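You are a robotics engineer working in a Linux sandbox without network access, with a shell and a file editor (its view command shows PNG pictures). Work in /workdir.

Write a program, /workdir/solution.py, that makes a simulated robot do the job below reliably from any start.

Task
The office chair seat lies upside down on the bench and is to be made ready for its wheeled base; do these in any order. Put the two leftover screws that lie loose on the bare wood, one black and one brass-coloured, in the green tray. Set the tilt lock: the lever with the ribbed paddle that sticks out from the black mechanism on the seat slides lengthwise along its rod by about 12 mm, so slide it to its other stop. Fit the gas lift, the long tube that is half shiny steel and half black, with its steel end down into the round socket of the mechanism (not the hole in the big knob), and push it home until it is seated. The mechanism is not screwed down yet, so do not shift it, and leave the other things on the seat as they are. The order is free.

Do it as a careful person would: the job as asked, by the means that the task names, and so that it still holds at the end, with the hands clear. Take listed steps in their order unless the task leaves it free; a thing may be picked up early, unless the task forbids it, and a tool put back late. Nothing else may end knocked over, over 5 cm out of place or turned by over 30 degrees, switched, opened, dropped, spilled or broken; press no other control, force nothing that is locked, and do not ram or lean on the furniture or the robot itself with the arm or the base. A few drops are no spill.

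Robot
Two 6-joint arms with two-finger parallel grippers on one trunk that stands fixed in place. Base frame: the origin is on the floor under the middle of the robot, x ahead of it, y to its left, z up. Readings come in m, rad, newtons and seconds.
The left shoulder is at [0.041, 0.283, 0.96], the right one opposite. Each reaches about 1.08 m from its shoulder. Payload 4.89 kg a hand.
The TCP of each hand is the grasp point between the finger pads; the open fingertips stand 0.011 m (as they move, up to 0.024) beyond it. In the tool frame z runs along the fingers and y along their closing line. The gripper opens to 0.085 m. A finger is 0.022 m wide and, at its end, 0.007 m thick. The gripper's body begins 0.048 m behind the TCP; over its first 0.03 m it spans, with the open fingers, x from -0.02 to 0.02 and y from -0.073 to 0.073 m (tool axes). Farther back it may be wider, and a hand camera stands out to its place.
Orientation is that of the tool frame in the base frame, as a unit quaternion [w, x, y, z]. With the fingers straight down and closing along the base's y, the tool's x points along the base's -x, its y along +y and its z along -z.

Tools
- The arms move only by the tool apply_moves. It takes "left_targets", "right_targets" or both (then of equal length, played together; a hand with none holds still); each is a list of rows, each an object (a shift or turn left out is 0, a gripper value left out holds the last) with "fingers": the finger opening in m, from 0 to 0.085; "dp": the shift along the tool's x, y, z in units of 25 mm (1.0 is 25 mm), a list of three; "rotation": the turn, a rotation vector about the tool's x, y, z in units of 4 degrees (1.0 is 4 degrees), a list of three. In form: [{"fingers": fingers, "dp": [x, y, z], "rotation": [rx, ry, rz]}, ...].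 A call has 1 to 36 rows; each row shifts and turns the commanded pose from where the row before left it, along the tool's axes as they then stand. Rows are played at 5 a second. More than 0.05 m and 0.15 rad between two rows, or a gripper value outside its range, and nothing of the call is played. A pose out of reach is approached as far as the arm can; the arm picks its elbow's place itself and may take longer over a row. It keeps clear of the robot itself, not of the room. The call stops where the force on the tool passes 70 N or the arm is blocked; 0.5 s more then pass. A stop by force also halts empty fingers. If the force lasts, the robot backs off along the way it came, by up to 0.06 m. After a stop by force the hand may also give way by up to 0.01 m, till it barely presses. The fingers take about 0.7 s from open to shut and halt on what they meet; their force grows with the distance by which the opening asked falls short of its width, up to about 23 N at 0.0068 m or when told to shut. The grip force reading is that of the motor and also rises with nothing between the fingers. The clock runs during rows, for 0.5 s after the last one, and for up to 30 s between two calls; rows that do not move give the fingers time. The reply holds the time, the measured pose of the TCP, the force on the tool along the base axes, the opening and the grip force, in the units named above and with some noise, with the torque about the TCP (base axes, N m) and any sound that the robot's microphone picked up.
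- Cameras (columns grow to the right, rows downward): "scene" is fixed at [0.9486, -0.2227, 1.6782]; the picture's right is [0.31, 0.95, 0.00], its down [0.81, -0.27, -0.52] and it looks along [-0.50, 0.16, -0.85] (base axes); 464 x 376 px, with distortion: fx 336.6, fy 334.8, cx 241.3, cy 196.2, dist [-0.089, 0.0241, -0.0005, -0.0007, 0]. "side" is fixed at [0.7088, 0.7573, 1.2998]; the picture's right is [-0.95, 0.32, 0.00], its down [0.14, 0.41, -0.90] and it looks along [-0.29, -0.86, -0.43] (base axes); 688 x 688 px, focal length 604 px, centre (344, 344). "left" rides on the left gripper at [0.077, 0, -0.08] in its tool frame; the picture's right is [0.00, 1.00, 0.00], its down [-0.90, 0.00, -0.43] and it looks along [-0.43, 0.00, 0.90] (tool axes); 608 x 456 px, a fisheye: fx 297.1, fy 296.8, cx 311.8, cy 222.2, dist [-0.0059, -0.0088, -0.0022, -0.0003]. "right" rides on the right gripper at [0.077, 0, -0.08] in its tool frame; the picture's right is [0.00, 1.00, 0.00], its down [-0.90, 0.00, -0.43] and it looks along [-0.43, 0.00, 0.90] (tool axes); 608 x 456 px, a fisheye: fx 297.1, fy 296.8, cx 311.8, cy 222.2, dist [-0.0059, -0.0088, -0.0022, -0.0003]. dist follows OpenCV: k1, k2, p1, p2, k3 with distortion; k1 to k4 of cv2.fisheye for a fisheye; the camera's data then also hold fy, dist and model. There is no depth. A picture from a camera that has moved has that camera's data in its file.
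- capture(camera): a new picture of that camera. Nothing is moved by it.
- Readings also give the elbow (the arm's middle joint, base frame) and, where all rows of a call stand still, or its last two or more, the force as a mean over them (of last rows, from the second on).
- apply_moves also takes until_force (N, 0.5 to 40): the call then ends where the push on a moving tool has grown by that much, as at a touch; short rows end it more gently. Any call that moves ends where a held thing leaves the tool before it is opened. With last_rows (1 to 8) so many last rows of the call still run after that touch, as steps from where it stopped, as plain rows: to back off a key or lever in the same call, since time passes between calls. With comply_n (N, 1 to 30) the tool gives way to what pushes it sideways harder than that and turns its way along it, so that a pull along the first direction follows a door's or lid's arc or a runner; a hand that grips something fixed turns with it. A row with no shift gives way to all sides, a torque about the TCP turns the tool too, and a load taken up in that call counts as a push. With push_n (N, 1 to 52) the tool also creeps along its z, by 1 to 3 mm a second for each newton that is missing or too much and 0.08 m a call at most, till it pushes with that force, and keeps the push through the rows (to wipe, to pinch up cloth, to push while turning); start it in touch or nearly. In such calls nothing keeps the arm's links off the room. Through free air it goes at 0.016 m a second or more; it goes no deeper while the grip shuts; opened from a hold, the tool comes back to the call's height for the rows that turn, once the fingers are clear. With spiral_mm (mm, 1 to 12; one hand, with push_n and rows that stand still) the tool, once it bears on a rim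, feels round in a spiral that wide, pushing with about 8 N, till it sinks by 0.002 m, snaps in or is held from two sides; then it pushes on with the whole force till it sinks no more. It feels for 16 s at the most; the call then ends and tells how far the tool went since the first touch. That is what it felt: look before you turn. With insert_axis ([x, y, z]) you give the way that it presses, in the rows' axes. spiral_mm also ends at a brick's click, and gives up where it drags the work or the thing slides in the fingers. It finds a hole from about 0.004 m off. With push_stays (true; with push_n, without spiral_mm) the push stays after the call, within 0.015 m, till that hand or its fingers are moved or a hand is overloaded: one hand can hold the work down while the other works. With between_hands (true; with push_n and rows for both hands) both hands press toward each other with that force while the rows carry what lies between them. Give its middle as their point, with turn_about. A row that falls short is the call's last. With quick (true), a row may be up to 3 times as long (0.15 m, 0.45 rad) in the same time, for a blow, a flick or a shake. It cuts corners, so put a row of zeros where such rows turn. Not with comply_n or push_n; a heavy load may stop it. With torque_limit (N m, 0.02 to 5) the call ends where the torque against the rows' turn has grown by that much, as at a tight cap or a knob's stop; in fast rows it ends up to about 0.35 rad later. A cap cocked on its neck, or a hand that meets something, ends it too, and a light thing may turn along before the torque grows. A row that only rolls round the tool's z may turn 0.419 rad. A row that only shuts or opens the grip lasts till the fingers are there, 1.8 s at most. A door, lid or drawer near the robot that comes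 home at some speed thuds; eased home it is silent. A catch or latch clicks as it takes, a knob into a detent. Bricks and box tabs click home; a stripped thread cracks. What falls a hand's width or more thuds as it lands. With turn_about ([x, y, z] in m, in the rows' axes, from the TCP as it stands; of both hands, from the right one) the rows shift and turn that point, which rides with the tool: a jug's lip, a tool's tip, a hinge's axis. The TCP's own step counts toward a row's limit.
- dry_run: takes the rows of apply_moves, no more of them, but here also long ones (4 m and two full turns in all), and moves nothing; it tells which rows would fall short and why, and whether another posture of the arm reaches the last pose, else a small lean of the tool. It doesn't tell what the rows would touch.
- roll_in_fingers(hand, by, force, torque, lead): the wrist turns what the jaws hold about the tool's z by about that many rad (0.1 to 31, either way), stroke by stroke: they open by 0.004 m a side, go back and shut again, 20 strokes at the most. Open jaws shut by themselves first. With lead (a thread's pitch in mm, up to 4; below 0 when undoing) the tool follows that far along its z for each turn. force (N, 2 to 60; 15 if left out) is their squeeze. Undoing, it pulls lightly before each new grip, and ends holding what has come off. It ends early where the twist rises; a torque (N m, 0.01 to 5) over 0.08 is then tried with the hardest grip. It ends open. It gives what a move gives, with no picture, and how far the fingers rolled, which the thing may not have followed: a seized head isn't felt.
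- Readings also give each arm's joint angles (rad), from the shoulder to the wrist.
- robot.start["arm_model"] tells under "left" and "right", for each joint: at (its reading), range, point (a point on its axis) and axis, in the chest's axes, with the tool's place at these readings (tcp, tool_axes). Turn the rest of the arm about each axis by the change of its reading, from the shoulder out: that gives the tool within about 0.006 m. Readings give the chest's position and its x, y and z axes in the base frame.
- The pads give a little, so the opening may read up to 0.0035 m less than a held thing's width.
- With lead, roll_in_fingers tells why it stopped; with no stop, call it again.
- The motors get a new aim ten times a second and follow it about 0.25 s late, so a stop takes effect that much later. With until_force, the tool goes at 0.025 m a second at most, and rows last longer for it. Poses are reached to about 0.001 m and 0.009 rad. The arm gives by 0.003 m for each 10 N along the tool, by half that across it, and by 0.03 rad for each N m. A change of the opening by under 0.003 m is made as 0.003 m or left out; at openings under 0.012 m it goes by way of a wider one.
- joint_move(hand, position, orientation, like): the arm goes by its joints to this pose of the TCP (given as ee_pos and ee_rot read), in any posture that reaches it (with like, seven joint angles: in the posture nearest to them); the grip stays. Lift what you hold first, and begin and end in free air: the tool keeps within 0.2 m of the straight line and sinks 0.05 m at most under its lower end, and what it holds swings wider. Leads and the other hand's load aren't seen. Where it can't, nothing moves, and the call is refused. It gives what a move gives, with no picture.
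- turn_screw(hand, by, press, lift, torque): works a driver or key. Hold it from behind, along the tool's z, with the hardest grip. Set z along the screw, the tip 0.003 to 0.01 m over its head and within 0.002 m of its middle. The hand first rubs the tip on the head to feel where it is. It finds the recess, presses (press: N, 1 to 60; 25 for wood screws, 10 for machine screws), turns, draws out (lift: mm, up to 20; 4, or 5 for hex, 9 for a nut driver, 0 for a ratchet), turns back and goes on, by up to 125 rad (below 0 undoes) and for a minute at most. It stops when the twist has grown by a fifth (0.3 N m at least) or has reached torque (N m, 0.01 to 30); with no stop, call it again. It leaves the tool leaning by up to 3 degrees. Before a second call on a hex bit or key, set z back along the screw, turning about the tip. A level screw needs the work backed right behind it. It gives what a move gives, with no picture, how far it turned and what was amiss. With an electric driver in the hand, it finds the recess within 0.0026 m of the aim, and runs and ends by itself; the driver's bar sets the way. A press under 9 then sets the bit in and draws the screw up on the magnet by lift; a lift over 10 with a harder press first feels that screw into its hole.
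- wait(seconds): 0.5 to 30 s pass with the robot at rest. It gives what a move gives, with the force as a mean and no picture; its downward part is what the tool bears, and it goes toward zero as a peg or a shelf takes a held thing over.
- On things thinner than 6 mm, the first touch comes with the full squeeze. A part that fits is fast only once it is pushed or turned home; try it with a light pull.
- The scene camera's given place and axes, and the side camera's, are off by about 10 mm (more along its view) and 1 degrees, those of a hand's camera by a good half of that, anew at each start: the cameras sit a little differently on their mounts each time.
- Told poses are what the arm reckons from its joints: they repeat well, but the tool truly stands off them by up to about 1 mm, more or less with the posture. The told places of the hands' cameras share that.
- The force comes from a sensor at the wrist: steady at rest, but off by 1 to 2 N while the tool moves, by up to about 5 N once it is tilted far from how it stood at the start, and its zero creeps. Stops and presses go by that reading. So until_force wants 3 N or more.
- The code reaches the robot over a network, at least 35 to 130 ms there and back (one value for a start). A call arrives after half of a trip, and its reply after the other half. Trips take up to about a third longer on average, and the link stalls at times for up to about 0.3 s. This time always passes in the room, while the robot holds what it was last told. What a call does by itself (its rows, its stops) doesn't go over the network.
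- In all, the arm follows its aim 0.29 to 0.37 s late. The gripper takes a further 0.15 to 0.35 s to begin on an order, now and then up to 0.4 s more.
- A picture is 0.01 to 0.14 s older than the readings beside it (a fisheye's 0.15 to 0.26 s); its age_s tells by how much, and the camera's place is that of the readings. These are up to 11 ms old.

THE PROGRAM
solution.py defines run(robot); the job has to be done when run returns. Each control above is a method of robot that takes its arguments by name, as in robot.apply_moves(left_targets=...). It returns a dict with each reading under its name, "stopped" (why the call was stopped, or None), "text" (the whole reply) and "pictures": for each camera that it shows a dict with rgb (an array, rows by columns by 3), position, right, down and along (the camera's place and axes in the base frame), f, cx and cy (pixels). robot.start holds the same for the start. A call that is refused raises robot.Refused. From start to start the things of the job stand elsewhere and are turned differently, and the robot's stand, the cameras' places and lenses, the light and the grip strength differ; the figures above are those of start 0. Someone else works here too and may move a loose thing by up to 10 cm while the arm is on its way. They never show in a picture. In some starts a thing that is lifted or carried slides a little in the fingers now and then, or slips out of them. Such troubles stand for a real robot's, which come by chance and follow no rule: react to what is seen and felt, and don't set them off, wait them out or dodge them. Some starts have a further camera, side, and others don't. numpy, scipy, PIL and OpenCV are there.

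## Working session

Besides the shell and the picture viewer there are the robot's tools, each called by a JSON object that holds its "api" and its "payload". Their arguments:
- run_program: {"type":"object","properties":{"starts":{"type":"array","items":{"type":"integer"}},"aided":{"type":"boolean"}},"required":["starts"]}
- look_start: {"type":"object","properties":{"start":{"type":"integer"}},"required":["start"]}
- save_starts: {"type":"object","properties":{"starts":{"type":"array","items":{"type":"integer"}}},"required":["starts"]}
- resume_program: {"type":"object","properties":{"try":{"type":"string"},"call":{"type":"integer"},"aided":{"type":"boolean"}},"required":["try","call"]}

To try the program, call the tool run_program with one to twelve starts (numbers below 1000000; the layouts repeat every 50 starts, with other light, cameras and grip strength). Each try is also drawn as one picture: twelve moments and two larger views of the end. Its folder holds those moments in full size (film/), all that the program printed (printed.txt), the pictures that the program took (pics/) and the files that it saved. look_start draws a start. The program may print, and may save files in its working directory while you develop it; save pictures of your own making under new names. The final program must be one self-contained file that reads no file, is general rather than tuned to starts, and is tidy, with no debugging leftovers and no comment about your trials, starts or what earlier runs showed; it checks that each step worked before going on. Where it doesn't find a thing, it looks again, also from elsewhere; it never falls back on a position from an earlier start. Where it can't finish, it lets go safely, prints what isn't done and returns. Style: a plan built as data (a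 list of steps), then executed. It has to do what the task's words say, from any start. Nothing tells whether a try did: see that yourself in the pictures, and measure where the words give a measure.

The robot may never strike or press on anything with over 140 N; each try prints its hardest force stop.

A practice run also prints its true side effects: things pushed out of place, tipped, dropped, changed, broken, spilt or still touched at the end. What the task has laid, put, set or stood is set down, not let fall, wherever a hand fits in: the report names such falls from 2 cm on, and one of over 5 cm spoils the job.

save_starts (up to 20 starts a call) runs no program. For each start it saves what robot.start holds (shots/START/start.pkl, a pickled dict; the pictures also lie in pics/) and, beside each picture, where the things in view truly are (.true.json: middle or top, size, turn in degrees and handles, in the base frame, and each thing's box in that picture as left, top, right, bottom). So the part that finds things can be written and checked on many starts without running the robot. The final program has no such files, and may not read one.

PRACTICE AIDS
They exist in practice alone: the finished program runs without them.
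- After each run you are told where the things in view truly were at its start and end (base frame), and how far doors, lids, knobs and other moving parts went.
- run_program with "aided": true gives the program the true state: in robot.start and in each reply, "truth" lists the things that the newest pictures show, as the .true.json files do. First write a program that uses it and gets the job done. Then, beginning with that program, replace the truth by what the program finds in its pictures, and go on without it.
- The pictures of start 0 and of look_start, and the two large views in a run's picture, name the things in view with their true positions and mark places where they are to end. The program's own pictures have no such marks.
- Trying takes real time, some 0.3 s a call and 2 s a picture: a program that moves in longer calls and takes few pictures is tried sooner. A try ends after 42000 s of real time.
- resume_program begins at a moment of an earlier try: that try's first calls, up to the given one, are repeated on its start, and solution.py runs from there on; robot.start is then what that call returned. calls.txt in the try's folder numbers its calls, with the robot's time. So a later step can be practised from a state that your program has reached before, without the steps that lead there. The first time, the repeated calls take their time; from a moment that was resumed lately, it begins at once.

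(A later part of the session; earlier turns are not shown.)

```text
put the brass screw in the tray: the tray is no longer where it was
all done

start 10038: the program ran to its end; ended at 311 s after 155 calls; force stops 0; side effects: none; picture: runs/065_start10038/film.png
truly, at the start (base frame, m): extra long blackened cross-head screw middle [0.465, -0.085, 0.754], turned -90.0 degrees; green parts tray middle [0.316, -0.22, 0.762], turned 160.0 degrees; brass-coloured cross-head screw middle [0.53, -0.024, 0.764], turned 119.0 degrees; tilt housing middle [0.832, -0.103, 0.856], turned to -0.0 degrees (shut 0.0, open 14.0); scrap of clear wrapping film middle [0.616, -0.275, 0.83], its own corners [[0.596, -0.238, 0.825], [0.586, -0.307, 0.825], [0.635, -0.309, 0.825], [0.644, -0.251, 0.825]], 87% lying open; cross-head screw middle [0.665, -0.315, 0.815], turned -90.0 degrees; black screwdriver middle [0.693, -0.22, 0.838], turned -147.0 degrees; gas lift middle [0.535, 0.216, 0.775], turned 90.0 degrees; gas lift sleeve middle [0.679, 0.216, 0.775], turned to 0.0 degrees (shut 0.0, open 360.0); cross-head screw middle [0.758, 0.09, 0.815], turned -90.0 degrees; gas lift release pin middle [0.386, 0.216, 0.775], slid to -0.0 (shut 0.0, open 0.007); tilt tension knob middle [0.79, -0.097, 0.911], turned to 360.0 degrees (shut 0.0, open 1080.0); cross-head screw middle [0.799, -0.324, 0.815], turned -90.0 degrees; long cross-head screw middle [0.706, -0.058, 0.829], turned -37.0 degrees; washer middle [0.719, -0.099, 0.826], turned -90.0 degrees; height lever middle [0.874, -0.315, 0.87], turned to -0.0 degrees (shut 0.0, open 25.0)
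truly, at the end (base frame, m): extra long blackened cross-head screw middle [0.297, -0.213, 0.758], turned -78.0 degrees; green parts tray middle [0.316, -0.22, 0.762], turned 160.0 degrees; brass-coloured cross-head screw middle [0.343, -0.229, 0.759], turned 96.0 degrees; tilt lock slide of the height lever middle [0.892, -0.048, 0.861], slid to 0.012 (shut 0.0, open 0.012); tilt housing middle [0.831, -0.103, 0.856], turned to -0.0 degrees (shut 0.0, open 14.0); cross-head screw middle [0.563, 0.55, 0.758], turned -82.0 degrees; cross-head screw middle [0.563, 0.592, 0.758], turned -114.0 degrees; red screw tray middle [0.58, 0.56, 0.762], turned -90.0 degrees; scrap of clear wrapping film middle [0.615, -0.275, 0.83], its own corners [[0.596, -0.238, 0.825], [0.586, -0.307, 0.825], [0.635, -0.309, 0.825], [0.644, -0.251, 0.825]], 87% lying open; driver bit middle [0.69, 0.562, 0.77], turned to 0.0 degrees (shut 0.0, open 360.0); cross-head screw middle [0.665, -0.315, 0.815], turned -90.0 degrees; blue washer tray middle [0.58, 0.72, 0.762], turned -90.0 degrees; cordless screwdriver middle [0.69, 0.675, 0.77], turned 180.0 degrees
truly, parts that move: tilt housing turns from 0 (shut) to 14 (open) degrees: -0 at the start, -0 to -0 on the way, -0 at the end; gas lift sleeve turns from 0 (shut) to 360 (open) degrees: 0 at the start, -0.1 to 0 on the way, -0.1 at the end; gas lift release pin slides from 0 (shut) to 7 (open) mm: -0 at the start, -0 to -0 on the way, -0 at the end; tilt tension knob turns from 0 (shut) to 1080 (open) degrees: 360 at the start, 360 to 360 on the way, 360 at the end; height lever turns from 0 (shut) to 25 (open) degrees: -0 at the start, -0 to -0 on the way, -0 at the end; left front armrest thread slides from 0 (shut) to 0 (open)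 mm: -0 at the start, -0 to -0 on the way, -0 at the end; front right plate thread slides from 0 (shut) to 0 (open) mm: -0 at the start, -0 to -0 on the way, -0 at the end; right bench drawer slides from 0 (shut) to 330 (open) mm: 0 at the start, 0 to 0 on the way, 0 at the end
all done

start 10149: the program ran to its end; ended at 296 s after 151 calls; force stops 0; side effects: none; picture: runs/065_start10149/film.png
truly, at the start (base frame, m): extra long blackened cross-head screw middle [0.465, -0.085, 0.754], turned -90.0 degrees; green parts tray middle [0.439, -0.206, 0.762], turned 139.0 degrees; brass-coloured cross-head screw middle [0.355, 0.12, 0.764], turned -67.0 degrees; tilt housing middle [0.832, -0.103, 0.856], turned to -0.0 degrees (shut 0.0, open 14.0); gas lift middle [0.535, 0.216, 0.775], turned 90.0 degrees; scrap of clear wrapping film middle [0.616, -0.275, 0.83], its own corners [[0.596, -0.238, 0.825], [0.586, -0.307, 0.825], [0.635, -0.309, 0.825], [0.644, -0.251, 0.825]], 87% lying open; gas lift sleeve middle [0.679, 0.216, 0.775], turned to 0.0 degrees (shut 0.0, open 360.0); cross-head screw middle [0.758, 0.09, 0.815], turned -90.0 degrees; sliding end of the gas lift middle [0.73, 0.216, 0.775], slid to 0.0005 (shut 0.0, open 0.085); cross-head screw middle [0.665, -0.315, 0.815], turned -90.0 degrees; long cross-head screw middle [0.706, -0.058, 0.829], turned -37.0 degrees; black screwdriver middle [0.693, -0.22, 0.838], turned -147.0 degrees; cross-head screw middle [0.704, -0.081, 0.829], turned -62.0 degrees; cross-head screw middle [0.715, -0.087, 0.829], turned -78.0 degrees; cross-head screw middle [0.809, 0.013, 0.829], turned 62.0 degrees; cross-head screw middle [0.804, -0.008, 0.829], turned 18.0 degrees
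truly, at the end (base frame, m): extra long blackened cross-head screw middle [0.425, -0.192, 0.758], turned -93.0 degrees; green parts tray middle [0.439, -0.206, 0.762], turned 139.0 degrees; brass-coloured cross-head screw middle [0.448, -0.218, 0.759], turned -105.0 degrees; tilt lock slide of the height lever middle [0.893, -0.049, 0.861], slid to 0.012 (shut 0.0, open 0.012); tilt housing middle [0.832, -0.103, 0.856], turned to -0.0 degrees (shut 0.0, open 14.0); cross-head screw middle [0.563, 0.55, 0.758], turned -82.0 degrees; cross-head screw middle [0.568, 0.574, 0.758], turned -126.0 degrees; cross-head screw middle [0.563, 0.592, 0.758], turned -114.0 degrees; red screw tray middle [0.58, 0.56, 0.762], turned -90.0 degrees; cross-head screw middle [0.592, 0.568, 0.758], turned 140.0 degrees; scrap of clear wrapping film middle [0.615, -0.275, 0.83], its own corners [[0.596, -0.238, 0.825], [0.586, -0.307, 0.825], [0.635, -0.31, 0.825], [0.644, -0.251, 0.825]], 87% lying open; cross-head screw middle [0.665, -0.315, 0.815], turned -90.0 degrees
truly, parts that move: tilt housing turns from 0 (shut) to 14 (open) degrees: -0 at the start, -0 to -0 on the way, -0 at the end; gas lift sleeve turns from 0 (shut) to 360 (open) degrees: 0 at the start, 0 to 0.2 on the way, 0.2 at the end; sliding end of the gas lift slides from 0 (shut) to 85 (open) mm: 0.5 at the start, 0.3 to 1.1 on the way, 1 at the end; tilt tension knob turns from 0 (shut) to 1080 (open) degrees: 360 at the start, 360 to 360 on the way, 360 at the end; left front armrest thread slides from 0 (shut) to 0 (open) mm: -0 at the start, -0 to -0 on the way, -0 at the end; height lever turns from 0 (shut) to 25 (open) degrees: -0 at the start, -0 to -0 on the way, -0 at the end; tilt lock slide of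 the height lever slides from 0 (shut) to 12 (open) mm: 0 at the start, 0 to 12 on the way, 12 at the end; gas lift release pin slides from 0 (shut) to 7 (open) mm: -0 at the start, -0 to -0 on the way, -0 at the end
all done
```

```bash
cd /workdir && cmp solution.py v/sol_final_065.py && echo same; cat dev/peek.py; ls runs | tail -20; for s in 9005 9229 9668 9883; do tail -n 2 runs/065_start$s/calls.txt; done
```

```text
same
"""Throwaway: after the end of a try, look at the lever and the lift and print their true state."""
import numpy as np
from scipy.spatial.transform import Rotation
def run(robot):
    seen = {}
    def note(r):
        for t in r.get("truth", []):
            seen[t.get("name") or t.get("what") or str(t)[:40]] = t
    note(robot.start)
    for p in ([0.8, -0.42, 1.15],):
        robot.joint_move(hand="right", position=p, orientation=[0, 0, 1, 0])
        note(robot.capture(camera="right"))
    note(robot.capture(camera="scene"))
    for k, t in seen.items():
        if any(w in str(k) for w in ("tilt", "gas lift", "lever")):
            print({a: b for a, b in t.items() if a != "box"})
062_start27
063_start27
063_start30
063_start7
064_start15
064_start21
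064_start22
064_start9
065_start10038
065_start10149
065_start9005
065_start9117
065_start9229
065_start9332
065_start9444
065_start9556
065_start9668
065_start9770
065_start9883
065_start9997
154 297.6 s apply_moves
155 301.9 s apply_moves
155 315.4 s apply_moves
156 319.9 s apply_moves
156 313.5 s apply_moves
157 317.9 s apply_moves
154 297.3 s apply_moves
155 302.0 s apply_moves
```

View /workdir/runs/065_start9556/film.png

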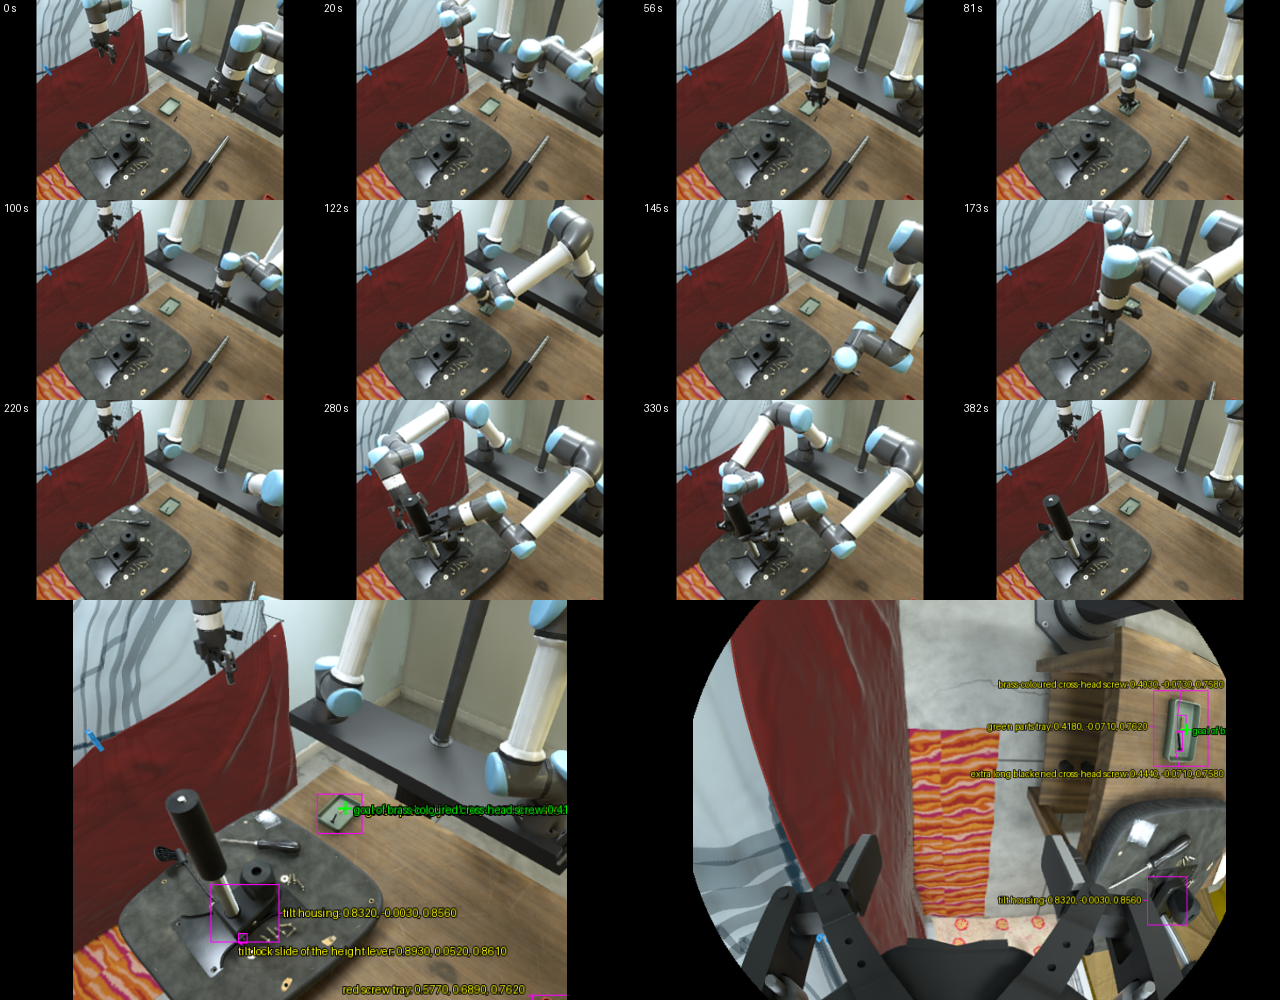

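```bash
cd /workdir && cp dev/peek.py solution.py; cat runs/065_start9556/printed.txt; for s in 9005 9229 9668 9883; do echo == $s; ls runs/065_start$s; cat runs/065_start$s/printed.txt; done
```

```text
stand the gas lift in the socket: the gas lift's sleeve is not in the fingers
all done
== 9005
calls.txt
film
film.png
pics
printed.txt
solution.py
all done
== 9229
calls.txt
film
film.png
pics
printed.txt
solution.py
all done
== 9668
calls.txt
film
film.png
pics
printed.txt
solution.py
all done
== 9883
calls.txt
film
film.png
pics
printed.txt
solution.py
all done
```

{"api": "resume_program", "payload": {"try": "065_start9005", "call": 155, "aided": true}}

```text
start 9005: the program ran to its end; ended at 304 s after 3 calls; force stops 0; side effects: none; picture: runs/066_start9005/film.png
truly, at the start (base frame, m): extra long blackened cross-head screw middle [0.465, -0.035, 0.754], turned -90.0 degrees; green parts tray middle [0.327, -0.025, 0.762], turned -176.0 degrees; brass-coloured cross-head screw middle [0.526, -0.051, 0.764], turned 29.0 degrees; tilt housing middle [0.832, -0.053, 0.856], turned to -0.0 degrees (shut 0.0, open 14.0); left front armrest thread middle [0.625, 0.15, 0.79], slid to -0.0 (shut 0.0, open 0.0); cross-head screw middle [0.758, 0.14, 0.815], turned -90.0 degrees; cross-head screw middle [0.665, -0.265, 0.815], turned -90.0 degrees; scrap of clear wrapping film middle [0.616, -0.225, 0.83], its own corners [[0.596, -0.188, 0.825], [0.586, -0.257, 0.825], [0.635, -0.259, 0.825], [0.644, -0.201, 0.825]], 87% lying open; long cross-head screw middle [0.706, -0.008, 0.829], turned -37.0 degrees; tilt tension knob middle [0.79, -0.047, 0.911], turned to 360.0 degrees (shut 0.0, open 1080.0); cross-head screw middle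 [0.704, -0.031, 0.829], turned -62.0 degrees; cross-head screw middle [0.715, -0.037, 0.829], turned -78.0 degrees; cross-head screw middle [0.809, 0.063, 0.829], turned 62.0 degrees; cross-head screw middle [0.804, 0.042, 0.829], turned 18.0 degrees; cross-head screw middle [0.799, -0.274, 0.815], turned -90.0 degrees; height lever middle [0.874, -0.265, 0.87], turned to -0.0 degrees (shut 0.0, open 25.0)
truly, at the end (base frame, m): extra long blackened cross-head screw middle [0.345, -0.026, 0.758], turned -91.0 degrees; green parts tray middle [0.327, -0.025, 0.762], turned -176.0 degrees; brass-coloured cross-head screw middle [0.311, -0.015, 0.759], turned -74.0 degrees; tilt housing middle [0.832, -0.052, 0.856], turned to -0.0 degrees (shut 0.0, open 14.0); height lever middle [0.874, -0.252, 0.87], turned to -0.0 degrees (shut 0.0, open 25.0); cross-head screw middle [0.574, 0.574, 0.758], turned 174.0 degrees; cross-head screw middle [0.563, 0.6, 0.758], turned -82.0 degrees; cross-head screw middle [0.568, 0.624, 0.758], turned -126.0 degrees; red screw tray middle [0.58, 0.61, 0.762], turned -90.0 degrees; cross-head screw middle [0.601, 0.577, 0.758], turned -54.0 degrees; cross-head screw middle [0.563, 0.642, 0.758], turned -114.0 degrees; cross-head screw middle [0.799, -0.274, 0.815], turned -90.0 degrees; cross-head screw middle [0.592, 0.618, 0.758], turned 140.0 degrees; gas lift sleeve middle [0.869, -0.052, 1.136], turned to -0.2 degrees (shut 0.0, open 360.0); sliding end of the gas lift middle [0.869, -0.052, 1.186], slid to 0.001 (shut 0.0, open 0.085); cross-head screw middle [0.665, -0.265, 0.815], turned -90.0 degrees
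truly, parts that move: tilt housing turns from 0 (shut) to 14 (open) degrees: -0 at the start, -0 to -0 on the way, -0 at the end; left front armrest thread slides from 0 (shut) to 0 (open) mm: -0 at the start, -0 to -0 on the way, -0 at the end; tilt tension knob turns from 0 (shut) to 1080 (open) degrees: 360 at the start, 360 to 360 on the way, 360 at the end; height lever turns from 0 (shut) to 25 (open) degrees: -0 at the start, -0 to -0 on the way, -0 at the end; gas lift sleeve turns from 0 (shut) to 360 (open) degrees: 0 at the start, -0.2 to 0 on the way, -0.2 at the end; sliding end of the gas lift slides from 0 (shut) to 85 (open) mm: 0.5 at the start, 0.3 to 1 on the way, 1 at the end; driver bit turns from 0 (shut) to 360 (open) degrees: 0 at the start, 0 to 0 on the way, 0 at the end; screw-in key slides from 0 (shut) to 3 (open) mm: -0 at the start, -0 to -0 on the way, -0 at the end
{'name': 'tilt housing', 'centre': [0.832, -0.052, 0.856], 'moves': 'turns', 'axis': [0.06, 1.0, 0.0], 'pivot': [0.849, -0.051, 0.853], 'now': -0.0, 'shut_open': [0.0, 14.0]}
{'name': 'height lever', 'centre': [0.874, -0.252, 0.87], 'handles': [[0.892, -0.286, 0.896]], 'moves': 'turns', 'axis': [0.08, 1.0, -0.03], 'pivot': [0.867, -0.246, 0.865], 'now': -0.0, 'shut_open': [0.0, 25.0]}
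{'name': 'gas lift sleeve', 'centre': [0.869, -0.052, 1.136], 'moves': 'turns', 'axis': [0.0, 0.0, 1.0], 'pivot': [0.869, -0.052, 1.167], 'now': -0.2, 'shut_open': [0.0, 360.0]}
{'name': 'sliding end of the gas lift', 'centre': [0.869, -0.052, 1.186], 'moves': 'slides', 'axis': [0.0, 0.0, -1.0], 'now': 0.001, 'shut_open': [0.0, 0.085]}
```

{"api": "resume_program", "payload": {"try": "065_start9229", "call": 156, "aided": true}}

```text
start 9229: the program ran to its end; ended at 323 s after 3 calls; force stops 0; side effects: none; picture: runs/067_start9229/film.png
truly, at the start (base frame, m): extra long blackened cross-head screw middle [0.515, -0.035, 0.754], turned -90.0 degrees; green parts tray middle [0.499, -0.22, 0.762], turned 159.0 degrees; brass-coloured cross-head screw middle [0.591, 0.309, 0.764], turned 106.0 degrees; tilt housing middle [0.882, -0.053, 0.856], turned to -0.0 degrees (shut 0.0, open 14.0); gas lift middle [0.585, 0.266, 0.775], turned 90.0 degrees; gas lift sleeve middle [0.729, 0.266, 0.775], turned to 0.0 degrees (shut 0.0, open 360.0); scrap of clear wrapping film middle [0.666, -0.225, 0.83], its own corners [[0.646, -0.188, 0.825], [0.636, -0.257, 0.825], [0.685, -0.259, 0.825], [0.694, -0.201, 0.825]], 87% lying open; cross-head screw middle [0.808, 0.14, 0.815], turned -90.0 degrees; black screwdriver middle [0.743, -0.17, 0.838], turned -147.0 degrees; cross-head screw middle [0.715, -0.265, 0.815], turned -90.0 degrees; long cross-head screw middle [0.756, -0.008, 0.829], turned -37.0 degrees; cross-head screw middle [0.859, 0.063, 0.829], turned 62.0 degrees; cross-head screw middle [0.854, 0.042, 0.829], turned 18.0 degrees; cross-head screw middle [0.754, -0.031, 0.829], turned -62.0 degrees; tilt tension knob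 middle [0.84, -0.047, 0.911], turned to 360.0 degrees (shut 0.0, open 1080.0); cross-head screw middle [0.765, -0.037, 0.829], turned -78.0 degrees
truly, at the end (base frame, m): extra long blackened cross-head screw middle [0.481, -0.213, 0.758], turned -77.0 degrees; green parts tray middle [0.499, -0.22, 0.762], turned 159.0 degrees; brass-coloured cross-head screw middle [0.518, -0.235, 0.758], turned 153.0 degrees; tilt housing middle [0.881, -0.053, 0.856], turned to -0.0 degrees (shut 0.0, open 14.0); height lever middle [0.924, -0.253, 0.87], turned to -0.0 degrees (shut 0.0, open 25.0); cross-head screw middle [0.849, -0.274, 0.815], turned -90.0 degrees; cross-head screw middle [0.624, 0.574, 0.758], turned 174.0 degrees; cross-head screw middle [0.613, 0.6, 0.758], turned -82.0 degrees; cross-head screw middle [0.618, 0.624, 0.758], turned -126.0 degrees; cross-head screw middle [0.715, -0.265, 0.815], turned -90.0 degrees; red screw tray middle [0.63, 0.61, 0.762], turned -90.0 degrees; cross-head screw middle [0.613, 0.642, 0.758], turned -114.0 degrees; cross-head screw middle [0.651, 0.577, 0.758], turned -54.0 degrees; cross-head screw middle [0.642, 0.618, 0.758], turned 140.0 degrees; gas lift sleeve middle [0.919, -0.054, 1.136], turned to -0.1 degrees (shut 0.0, open 360.0); sliding end of the gas lift middle [0.919, -0.054, 1.186], slid to 0.0009 (shut 0.0, open 0.085)
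truly, parts that move: tilt housing turns from 0 (shut) to 14 (open) degrees: -0 at the start, -0 to -0 on the way, -0 at the end; gas lift sleeve turns from 0 (shut) to 360 (open) degrees: 0 at the start, -0.1 to 0 on the way, -0.1 at the end; tilt tension knob turns from 0 (shut) to 1080 (open) degrees: 360 at the start, 360 to 360 on the way, 360 at the end; height lever turns from 0 (shut) to 25 (open) degrees: -0 at the start, -0 to -0 on the way, -0 at the end; driver bit turns from 0 (shut) to 360 (open) degrees: 0 at the start, 0 to 0 on the way, 0 at the end; screw-in key slides from 0 (shut) to 3 (open) mm: -0 at the start, -0 to -0 on the way, -0 at the end; screw-out key slides from 0 (shut) to 3 (open) mm: -0 at the start, -0 to -0 on the way, -0 at the end; rear right plate thread slides from 0 (shut) to 0 (open) mm: -0 at the start, -0 to -0 on the way, -0 at the end
{'name': 'tilt housing', 'centre': [0.881, -0.053, 0.856], 'moves': 'turns', 'axis': [0.06, 1.0, 0.0], 'pivot': [0.899, -0.052, 0.853], 'now': -0.0, 'shut_open': [0.0, 14.0]}
{'name': 'height lever', 'centre': [0.924, -0.253, 0.87], 'handles': [[0.941, -0.287, 0.896]], 'moves': 'turns', 'axis': [0.08, 1.0, -0.03], 'pivot': [0.916, -0.247, 0.865], 'now': -0.0, 'shut_open': [0.0, 25.0]}
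{'name': 'gas lift sleeve', 'centre': [0.919, -0.054, 1.136], 'moves': 'turns', 'axis': [0.0, 0.0, 1.0], 'pivot': [0.919, -0.054, 1.167], 'now': -0.1, 'shut_open': [0.0, 360.0]}
{'name': 'sliding end of the gas lift', 'centre': [0.919, -0.054, 1.186], 'moves': 'slides', 'axis': [0.0, 0.0, -1.0], 'now': 0.0009, 'shut_open': [0.0, 0.085]}
```

{"api": "resume_program", "payload": {"try": "065_start9668", "call": 157, "aided": true}}

```text
start 9668: the program ran to its end; ended at 321 s after 3 calls; force stops 0; side effects: none; picture: runs/068_start9668/film.png
truly, at the start (base frame, m): extra long blackened cross-head screw middle [0.465, -0.035, 0.754], turned -90.0 degrees; green parts tray middle [0.326, -0.022, 0.762], turned 141.0 degrees; brass-coloured cross-head screw middle [0.488, 0.135, 0.764], turned 29.0 degrees; tilt housing middle [0.832, -0.053, 0.856], turned to -0.0 degrees (shut 0.0, open 14.0); gas lift middle [0.535, 0.266, 0.775], turned 90.0 degrees; gas lift sleeve middle [0.679, 0.266, 0.775], turned to 0.0 degrees (shut 0.0, open 360.0); scrap of clear wrapping film middle [0.616, -0.225, 0.83], its own corners [[0.596, -0.188, 0.825], [0.586, -0.257, 0.825], [0.635, -0.259, 0.825], [0.644, -0.201, 0.825]], 87% lying open; cross-head screw middle [0.758, 0.14, 0.815], turned -90.0 degrees; cross-head screw middle [0.665, -0.265, 0.815], turned -90.0 degrees; sliding end of the gas lift middle [0.73, 0.266, 0.775], slid to 0.0005 (shut 0.0, open 0.085); black screwdriver middle [0.693, -0.17, 0.838], turned -147.0 degrees; gas lift release pin middle [0.386, 0.266, 0.775], slid to -0.0 (shut 0.0, open 0.007); long cross-head screw middle [0.706, -0.008, 0.829], turned -37.0 degrees; cross-head screw middle [0.809, 0.063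, 0.829], turned 62.0 degrees; cross-head screw middle [0.704, -0.031, 0.829], turned -62.0 degrees; cross-head screw middle [0.804, 0.042, 0.829], turned 18.0 degrees
truly, at the end (base frame, m): extra long blackened cross-head screw middle [0.309, -0.011, 0.758], turned -92.0 degrees; green parts tray middle [0.326, -0.022, 0.762], turned 141.0 degrees; brass-coloured cross-head screw middle [0.35, -0.035, 0.758], turned -84.0 degrees; tilt housing middle [0.832, -0.053, 0.856], turned to -0.0 degrees (shut 0.0, open 14.0); height lever middle [0.874, -0.253, 0.87], turned to -0.0 degrees (shut 0.0, open 25.0); cross-head screw middle [0.574, 0.574, 0.758], turned 174.0 degrees; cross-head screw middle [0.563, 0.6, 0.758], turned -82.0 degrees; cross-head screw middle [0.568, 0.624, 0.758], turned -126.0 degrees; cross-head screw middle [0.601, 0.577, 0.758], turned -54.0 degrees; red screw tray middle [0.58, 0.61, 0.762], turned -90.0 degrees; cross-head screw middle [0.563, 0.642, 0.758], turned -114.0 degrees; cross-head screw middle [0.799, -0.274, 0.815], turned -90.0 degrees; cross-head screw middle [0.592, 0.618, 0.758], turned 140.0 degrees; gas lift sleeve middle [0.869, -0.053, 1.136], turned to 0.0 degrees (shut 0.0, open 360.0); sliding end of the gas lift middle [0.869, -0.053, 1.186], slid to 0.001 (shut 0.0, open 0.085); cross-head screw middle [0.665, -0.265, 0.815], turned -90.0 degrees
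truly, parts that move: tilt housing turns from 0 (shut) to 14 (open) degrees: -0 at the start, -0 to -0 on the way, -0 at the end; gas lift sleeve turns from 0 (shut) to 360 (open) degrees: 0 at the start, 0 to 0 on the way, 0 at the end; sliding end of the gas lift slides from 0 (shut) to 85 (open) mm: 0.5 at the start, 0.3 to 1 on the way, 1 at the end; gas lift release pin slides from 0 (shut) to 7 (open) mm: -0 at the start, -0 to 1 on the way, -0 at the end; tilt tension knob turns from 0 (shut) to 1080 (open) degrees: 360 at the start, 360 to 360 on the way, 360 at the end; height lever turns from 0 (shut) to 25 (open) degrees: -0 at the start, -0 to -0 on the way, -0 at the end; driver bit turns from 0 (shut) to 360 (open) degrees: 0 at the start, 0 to 0 on the way, 0 at the end; screw-in key slides from 0 (shut) to 3 (open) mm: -0 at the start, -0 to -0 on the way, -0 at the end
{'name': 'tilt housing', 'centre': [0.832, -0.053, 0.856], 'moves': 'turns', 'axis': [0.06, 1.0, 0.0], 'pivot': [0.85, -0.052, 0.853], 'now': -0.0, 'shut_open': [0.0, 14.0]}
{'name': 'height lever', 'centre': [0.874, -0.253, 0.87], 'handles': [[0.892, -0.287, 0.896]], 'moves': 'turns', 'axis': [0.08, 1.0, -0.03], 'pivot': [0.867, -0.247, 0.865], 'now': -0.0, 'shut_open': [0.0, 25.0]}
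{'name': 'gas lift sleeve', 'centre': [0.869, -0.053, 1.136], 'moves': 'turns', 'axis': [0.0, 0.0, 1.0], 'pivot': [0.869, -0.053, 1.167], 'now': 0.0, 'shut_open': [0.0, 360.0]}
{'name': 'sliding end of the gas lift', 'centre': [0.869, -0.053, 1.186], 'moves': 'slides', 'axis': [0.0, 0.0, -1.0], 'now': 0.001, 'shut_open': [0.0, 0.085]}
```

{"api": "resume_program", "payload": {"try": "065_start9883", "call": 155, "aided": true}}

```text
start 9883: the program ran to its end; ended at 304 s after 3 calls; force stops 0; side effects: none; picture: runs/069_start9883/film.png
truly, at the start (base frame, m): extra long blackened cross-head screw middle [0.515, -0.085, 0.754], turned -90.0 degrees; green parts tray middle [0.391, -0.025, 0.762], turned 29.0 degrees; brass-coloured cross-head screw middle [0.372, 0.132, 0.764], turned 86.0 degrees; tilt housing middle [0.882, -0.103, 0.856], turned to -0.0 degrees (shut 0.0, open 14.0); gas lift middle [0.585, 0.216, 0.775], turned 90.0 degrees; scrap of clear wrapping film middle [0.666, -0.275, 0.83], its own corners [[0.646, -0.238, 0.825], [0.636, -0.307, 0.825], [0.685, -0.309, 0.825], [0.694, -0.251, 0.825]], 87% lying open; cross-head screw middle [0.715, -0.315, 0.815], turned -90.0 degrees; gas lift sleeve middle [0.729, 0.216, 0.775], turned to 0.0 degrees (shut 0.0, open 360.0); long cross-head screw middle [0.756, -0.058, 0.829], turned -37.0 degrees; cross-head screw middle [0.754, -0.081, 0.829], turned -62.0 degrees; cross-head screw middle [0.765, -0.087, 0.829], turned -78.0 degrees; black screwdriver middle [0.743, -0.22, 0.838], turned -147.0 degrees; washer middle [0.769, -0.099, 0.826], turned -90.0 degrees; tilt tension knob middle [0.84, -0.097, 0.911], turned to 360.0 degrees (shut 0.0, open 1080.0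); cross-head screw middle [0.859, 0.013, 0.829], turned 62.0 degrees; cross-head screw middle [0.854, -0.008, 0.829], turned 18.0 degrees
truly, at the end (base frame, m): extra long blackened cross-head screw middle [0.409, -0.016, 0.758], turned -93.0 degrees; green parts tray middle [0.391, -0.025, 0.762], turned 29.0 degrees; brass-coloured cross-head screw middle [0.367, -0.041, 0.759], turned 123.0 degrees; tilt housing middle [0.882, -0.103, 0.856], turned to -0.0 degrees (shut 0.0, open 14.0); height lever middle [0.924, -0.303, 0.87], turned to -0.0 degrees (shut 0.0, open 25.0); gas lift sleeve middle [0.919, -0.103, 1.136], turned to -0.0 degrees (shut 0.0, open 360.0); sliding end of the gas lift middle [0.919, -0.103, 1.186], slid to 0.001 (shut 0.0, open 0.085); cross-head screw middle [0.849, -0.324, 0.815], turned -90.0 degrees; cross-head screw middle [0.715, -0.315, 0.815], turned -90.0 degrees; cross-head screw middle [0.613, 0.55, 0.758], turned -82.0 degrees; cross-head screw middle [0.624, 0.524, 0.758], turned 174.0 degrees; cross-head screw middle [0.618, 0.574, 0.758], turned -126.0 degrees; cross-head screw middle [0.613, 0.592, 0.758], turned -114.0 degrees; red screw tray middle [0.63, 0.56, 0.762], turned -90.0 degrees; gas lift middle [0.919, -0.103, 0.992], turned 63.0 degrees; cross-head screw middle [0.642, 0.568, 0.758], turned 140.0 degrees
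truly, parts that move: tilt housing turns from 0 (shut) to 14 (open) degrees: -0 at the start, -0 to -0 on the way, -0 at the end; gas lift sleeve turns from 0 (shut) to 360 (open) degrees: 0 at the start, -0.1 to 0 on the way, -0 at the end; tilt tension knob turns from 0 (shut) to 1080 (open) degrees: 360 at the start, 360 to 360 on the way, 360 at the end; height lever turns from 0 (shut) to 25 (open) degrees: -0 at the start, -0 to -0 on the way, -0 at the end; driver bit turns from 0 (shut) to 360 (open) degrees: 0 at the start, 0 to 0 on the way, 0 at the end; screw-in key slides from 0 (shut) to 3 (open) mm: -0 at the start, -0 to -0 on the way, -0 at the end; screw-out key slides from 0 (shut) to 3 (open) mm: -0 at the start, -0 to -0 on the way, -0 at the end; right rear armrest thread slides from 0 (shut) to 0 (open) mm: -0 at the start, -0 to -0 on the way, -0 at the end
{'name': 'tilt housing', 'centre': [0.882, -0.103, 0.856], 'moves': 'turns', 'axis': [0.06, 1.0, 0.0], 'pivot': [0.899, -0.102, 0.853], 'now': -0.0, 'shut_open': [0.0, 14.0]}
{'name': 'height lever', 'centre': [0.924, -0.303, 0.87], 'handles': [[0.942, -0.337, 0.896]], 'moves': 'turns', 'axis': [0.08, 1.0, -0.03], 'pivot': [0.917, -0.297, 0.865], 'now': -0.0, 'shut_open': [0.0, 25.0]}
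{'name': 'gas lift sleeve', 'centre': [0.919, -0.103, 1.136], 'moves': 'turns', 'axis': [0.0, 0.0, 1.0], 'pivot': [0.919, -0.103, 1.167], 'now': -0.0, 'shut_open': [0.0, 360.0]}
{'name': 'gas lift', 'centre': [0.919, -0.103, 0.992], 'size': [0.028, 0.028, 0.29], 'yaw': 63.0, 'tilt': 0, 'foot_top_z': [0.847, 1.137]}
{'name': 'sliding end of the gas lift', 'centre': [0.919, -0.103, 1.186], 'moves': 'slides', 'axis': [0.0, 0.0, -1.0], 'now': 0.001, 'shut_open': [0.0, 0.085]}
```

```bash
cd /workdir && cp v/sol_final_065.py solution.py && cmp solution.py runs/065_start9005/solution.py && echo restored
```

```text
restored
```

```bash
cd /workdir && ls runs/065_start9556/pics | grep png | tr '\n' ' '; echo; sed -n 60,125p runs/065_start9556/calls.txt | tr '\n' ';'; ls runs/065_start9556/film; ls src; wc -l src/*
```

```text
000_left.png 000_right.png 000_scene.png 000_side.png 002_left.png 003_right.png 006_left.png 007_right.png 009_left.png 010_right.png 013_left.png 014_right.png 017_left.png 018_right.png 020_left.png 021_right.png 024_left.png 025_right.png 027_left.png 028_right.png 033_right.png 048_right.png 055_right.png 058_right.png 063_left.png 074_left.png 081_left.png 084_left.png 090_left.png 098_left.png 104_left.png 105_right.png 108_left.png 109_right.png 111_left.png 112_right.png 114_left.png 116_right.png 118_left.png 119_right.png 122_left.png 123_right.png 125_left.png 126_right.png 128_left.png 129_right.png 134_left.png 141_left.png 143_left.png 146_left.png 149_left.png 151_left.png 154_left.png 156_right.png 158_right.png 159_left.png 164_left.png 182_right.png 215_right.png 220_right.png 222_right.png 
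60 118.0 s apply_moves;61 119.4 s apply_moves;62 121.7 s apply_moves;63 124.3 s apply_moves;64 126.4 s apply_moves;65 126.5 s capture;66 129.2 s apply_moves;67 129.3 s capture;68 130.0 s dry_run;69 130.1 s dry_run;70 130.2 s dry_run;71 130.2 s dry_run;72 135.2 s apply_moves;73 135.2 s capture;74 137.3 s apply_moves;75 138.8 s apply_moves;76 143.6 s apply_moves;77 144.9 s apply_moves;78 147.5 s apply_moves;79 147.5 s capture;80 152.0 s apply_moves;81 153.4 s apply_moves;82 156.1 s apply_moves;83 160.1 s apply_moves;84 160.1 s capture;85 160.2 s capture;86 164.0 s apply_moves;87 164.0 s capture;88 164.1 s capture;89 168.5 s apply_moves;90 168.6 s capture;91 168.6 s capture;92 172.6 s apply_moves;93 172.6 s capture;94 172.7 s capture;95 177.9 s apply_moves;96 177.9 s capture;97 178.0 s capture;98 181.8 s apply_moves;99 181.8 s capture;100 181.9 s capture;101 184.7 s apply_moves;102 184.7 s capture;103 184.8 s capture;104 189.0 s apply_moves;105 189.0 s capture;106 189.1 s capture;107 207.5 s apply_moves;108 208.0 s dry_run;109 211.6 s apply_moves;110 211.6 s capture;111 213.7 s apply_moves;112 215.2 s apply_moves;113 220.2 s apply_moves;114 221.5 s apply_moves;115 224.0 s apply_moves;116 224.1 s capture;117 228.9 s apply_moves;118 228.9 s capture;119 234.1 s apply_moves;120 234.1 s capture;121 248.3 s apply_moves;122 248.4 s capture;123 258.4 s apply_moves;124 258.4 s capture;125 264.6 s apply_moves;00_0s.png
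01_20s.png
02_56s.png
03_81s.png
04_100s.png
05_122s.png
06_145s.png
07_173s.png
08_220s.png
09_280s.png
10_330s.png
11_382s.png
a_head.py
b_motion.py
c_camera.py
d_find.py
e_mech.py
f_scene.py
g_job.py
h_lift.py
i_plan.py
   20 src/a_head.py
  147 src/b_motion.py
  142 src/c_camera.py
  193 src/d_find.py
  140 src/e_mech.py
  121 src/f_scene.py
  370 src/g_job.py
  361 src/h_lift.py
   42 src/i_plan.py
 1536 total
```

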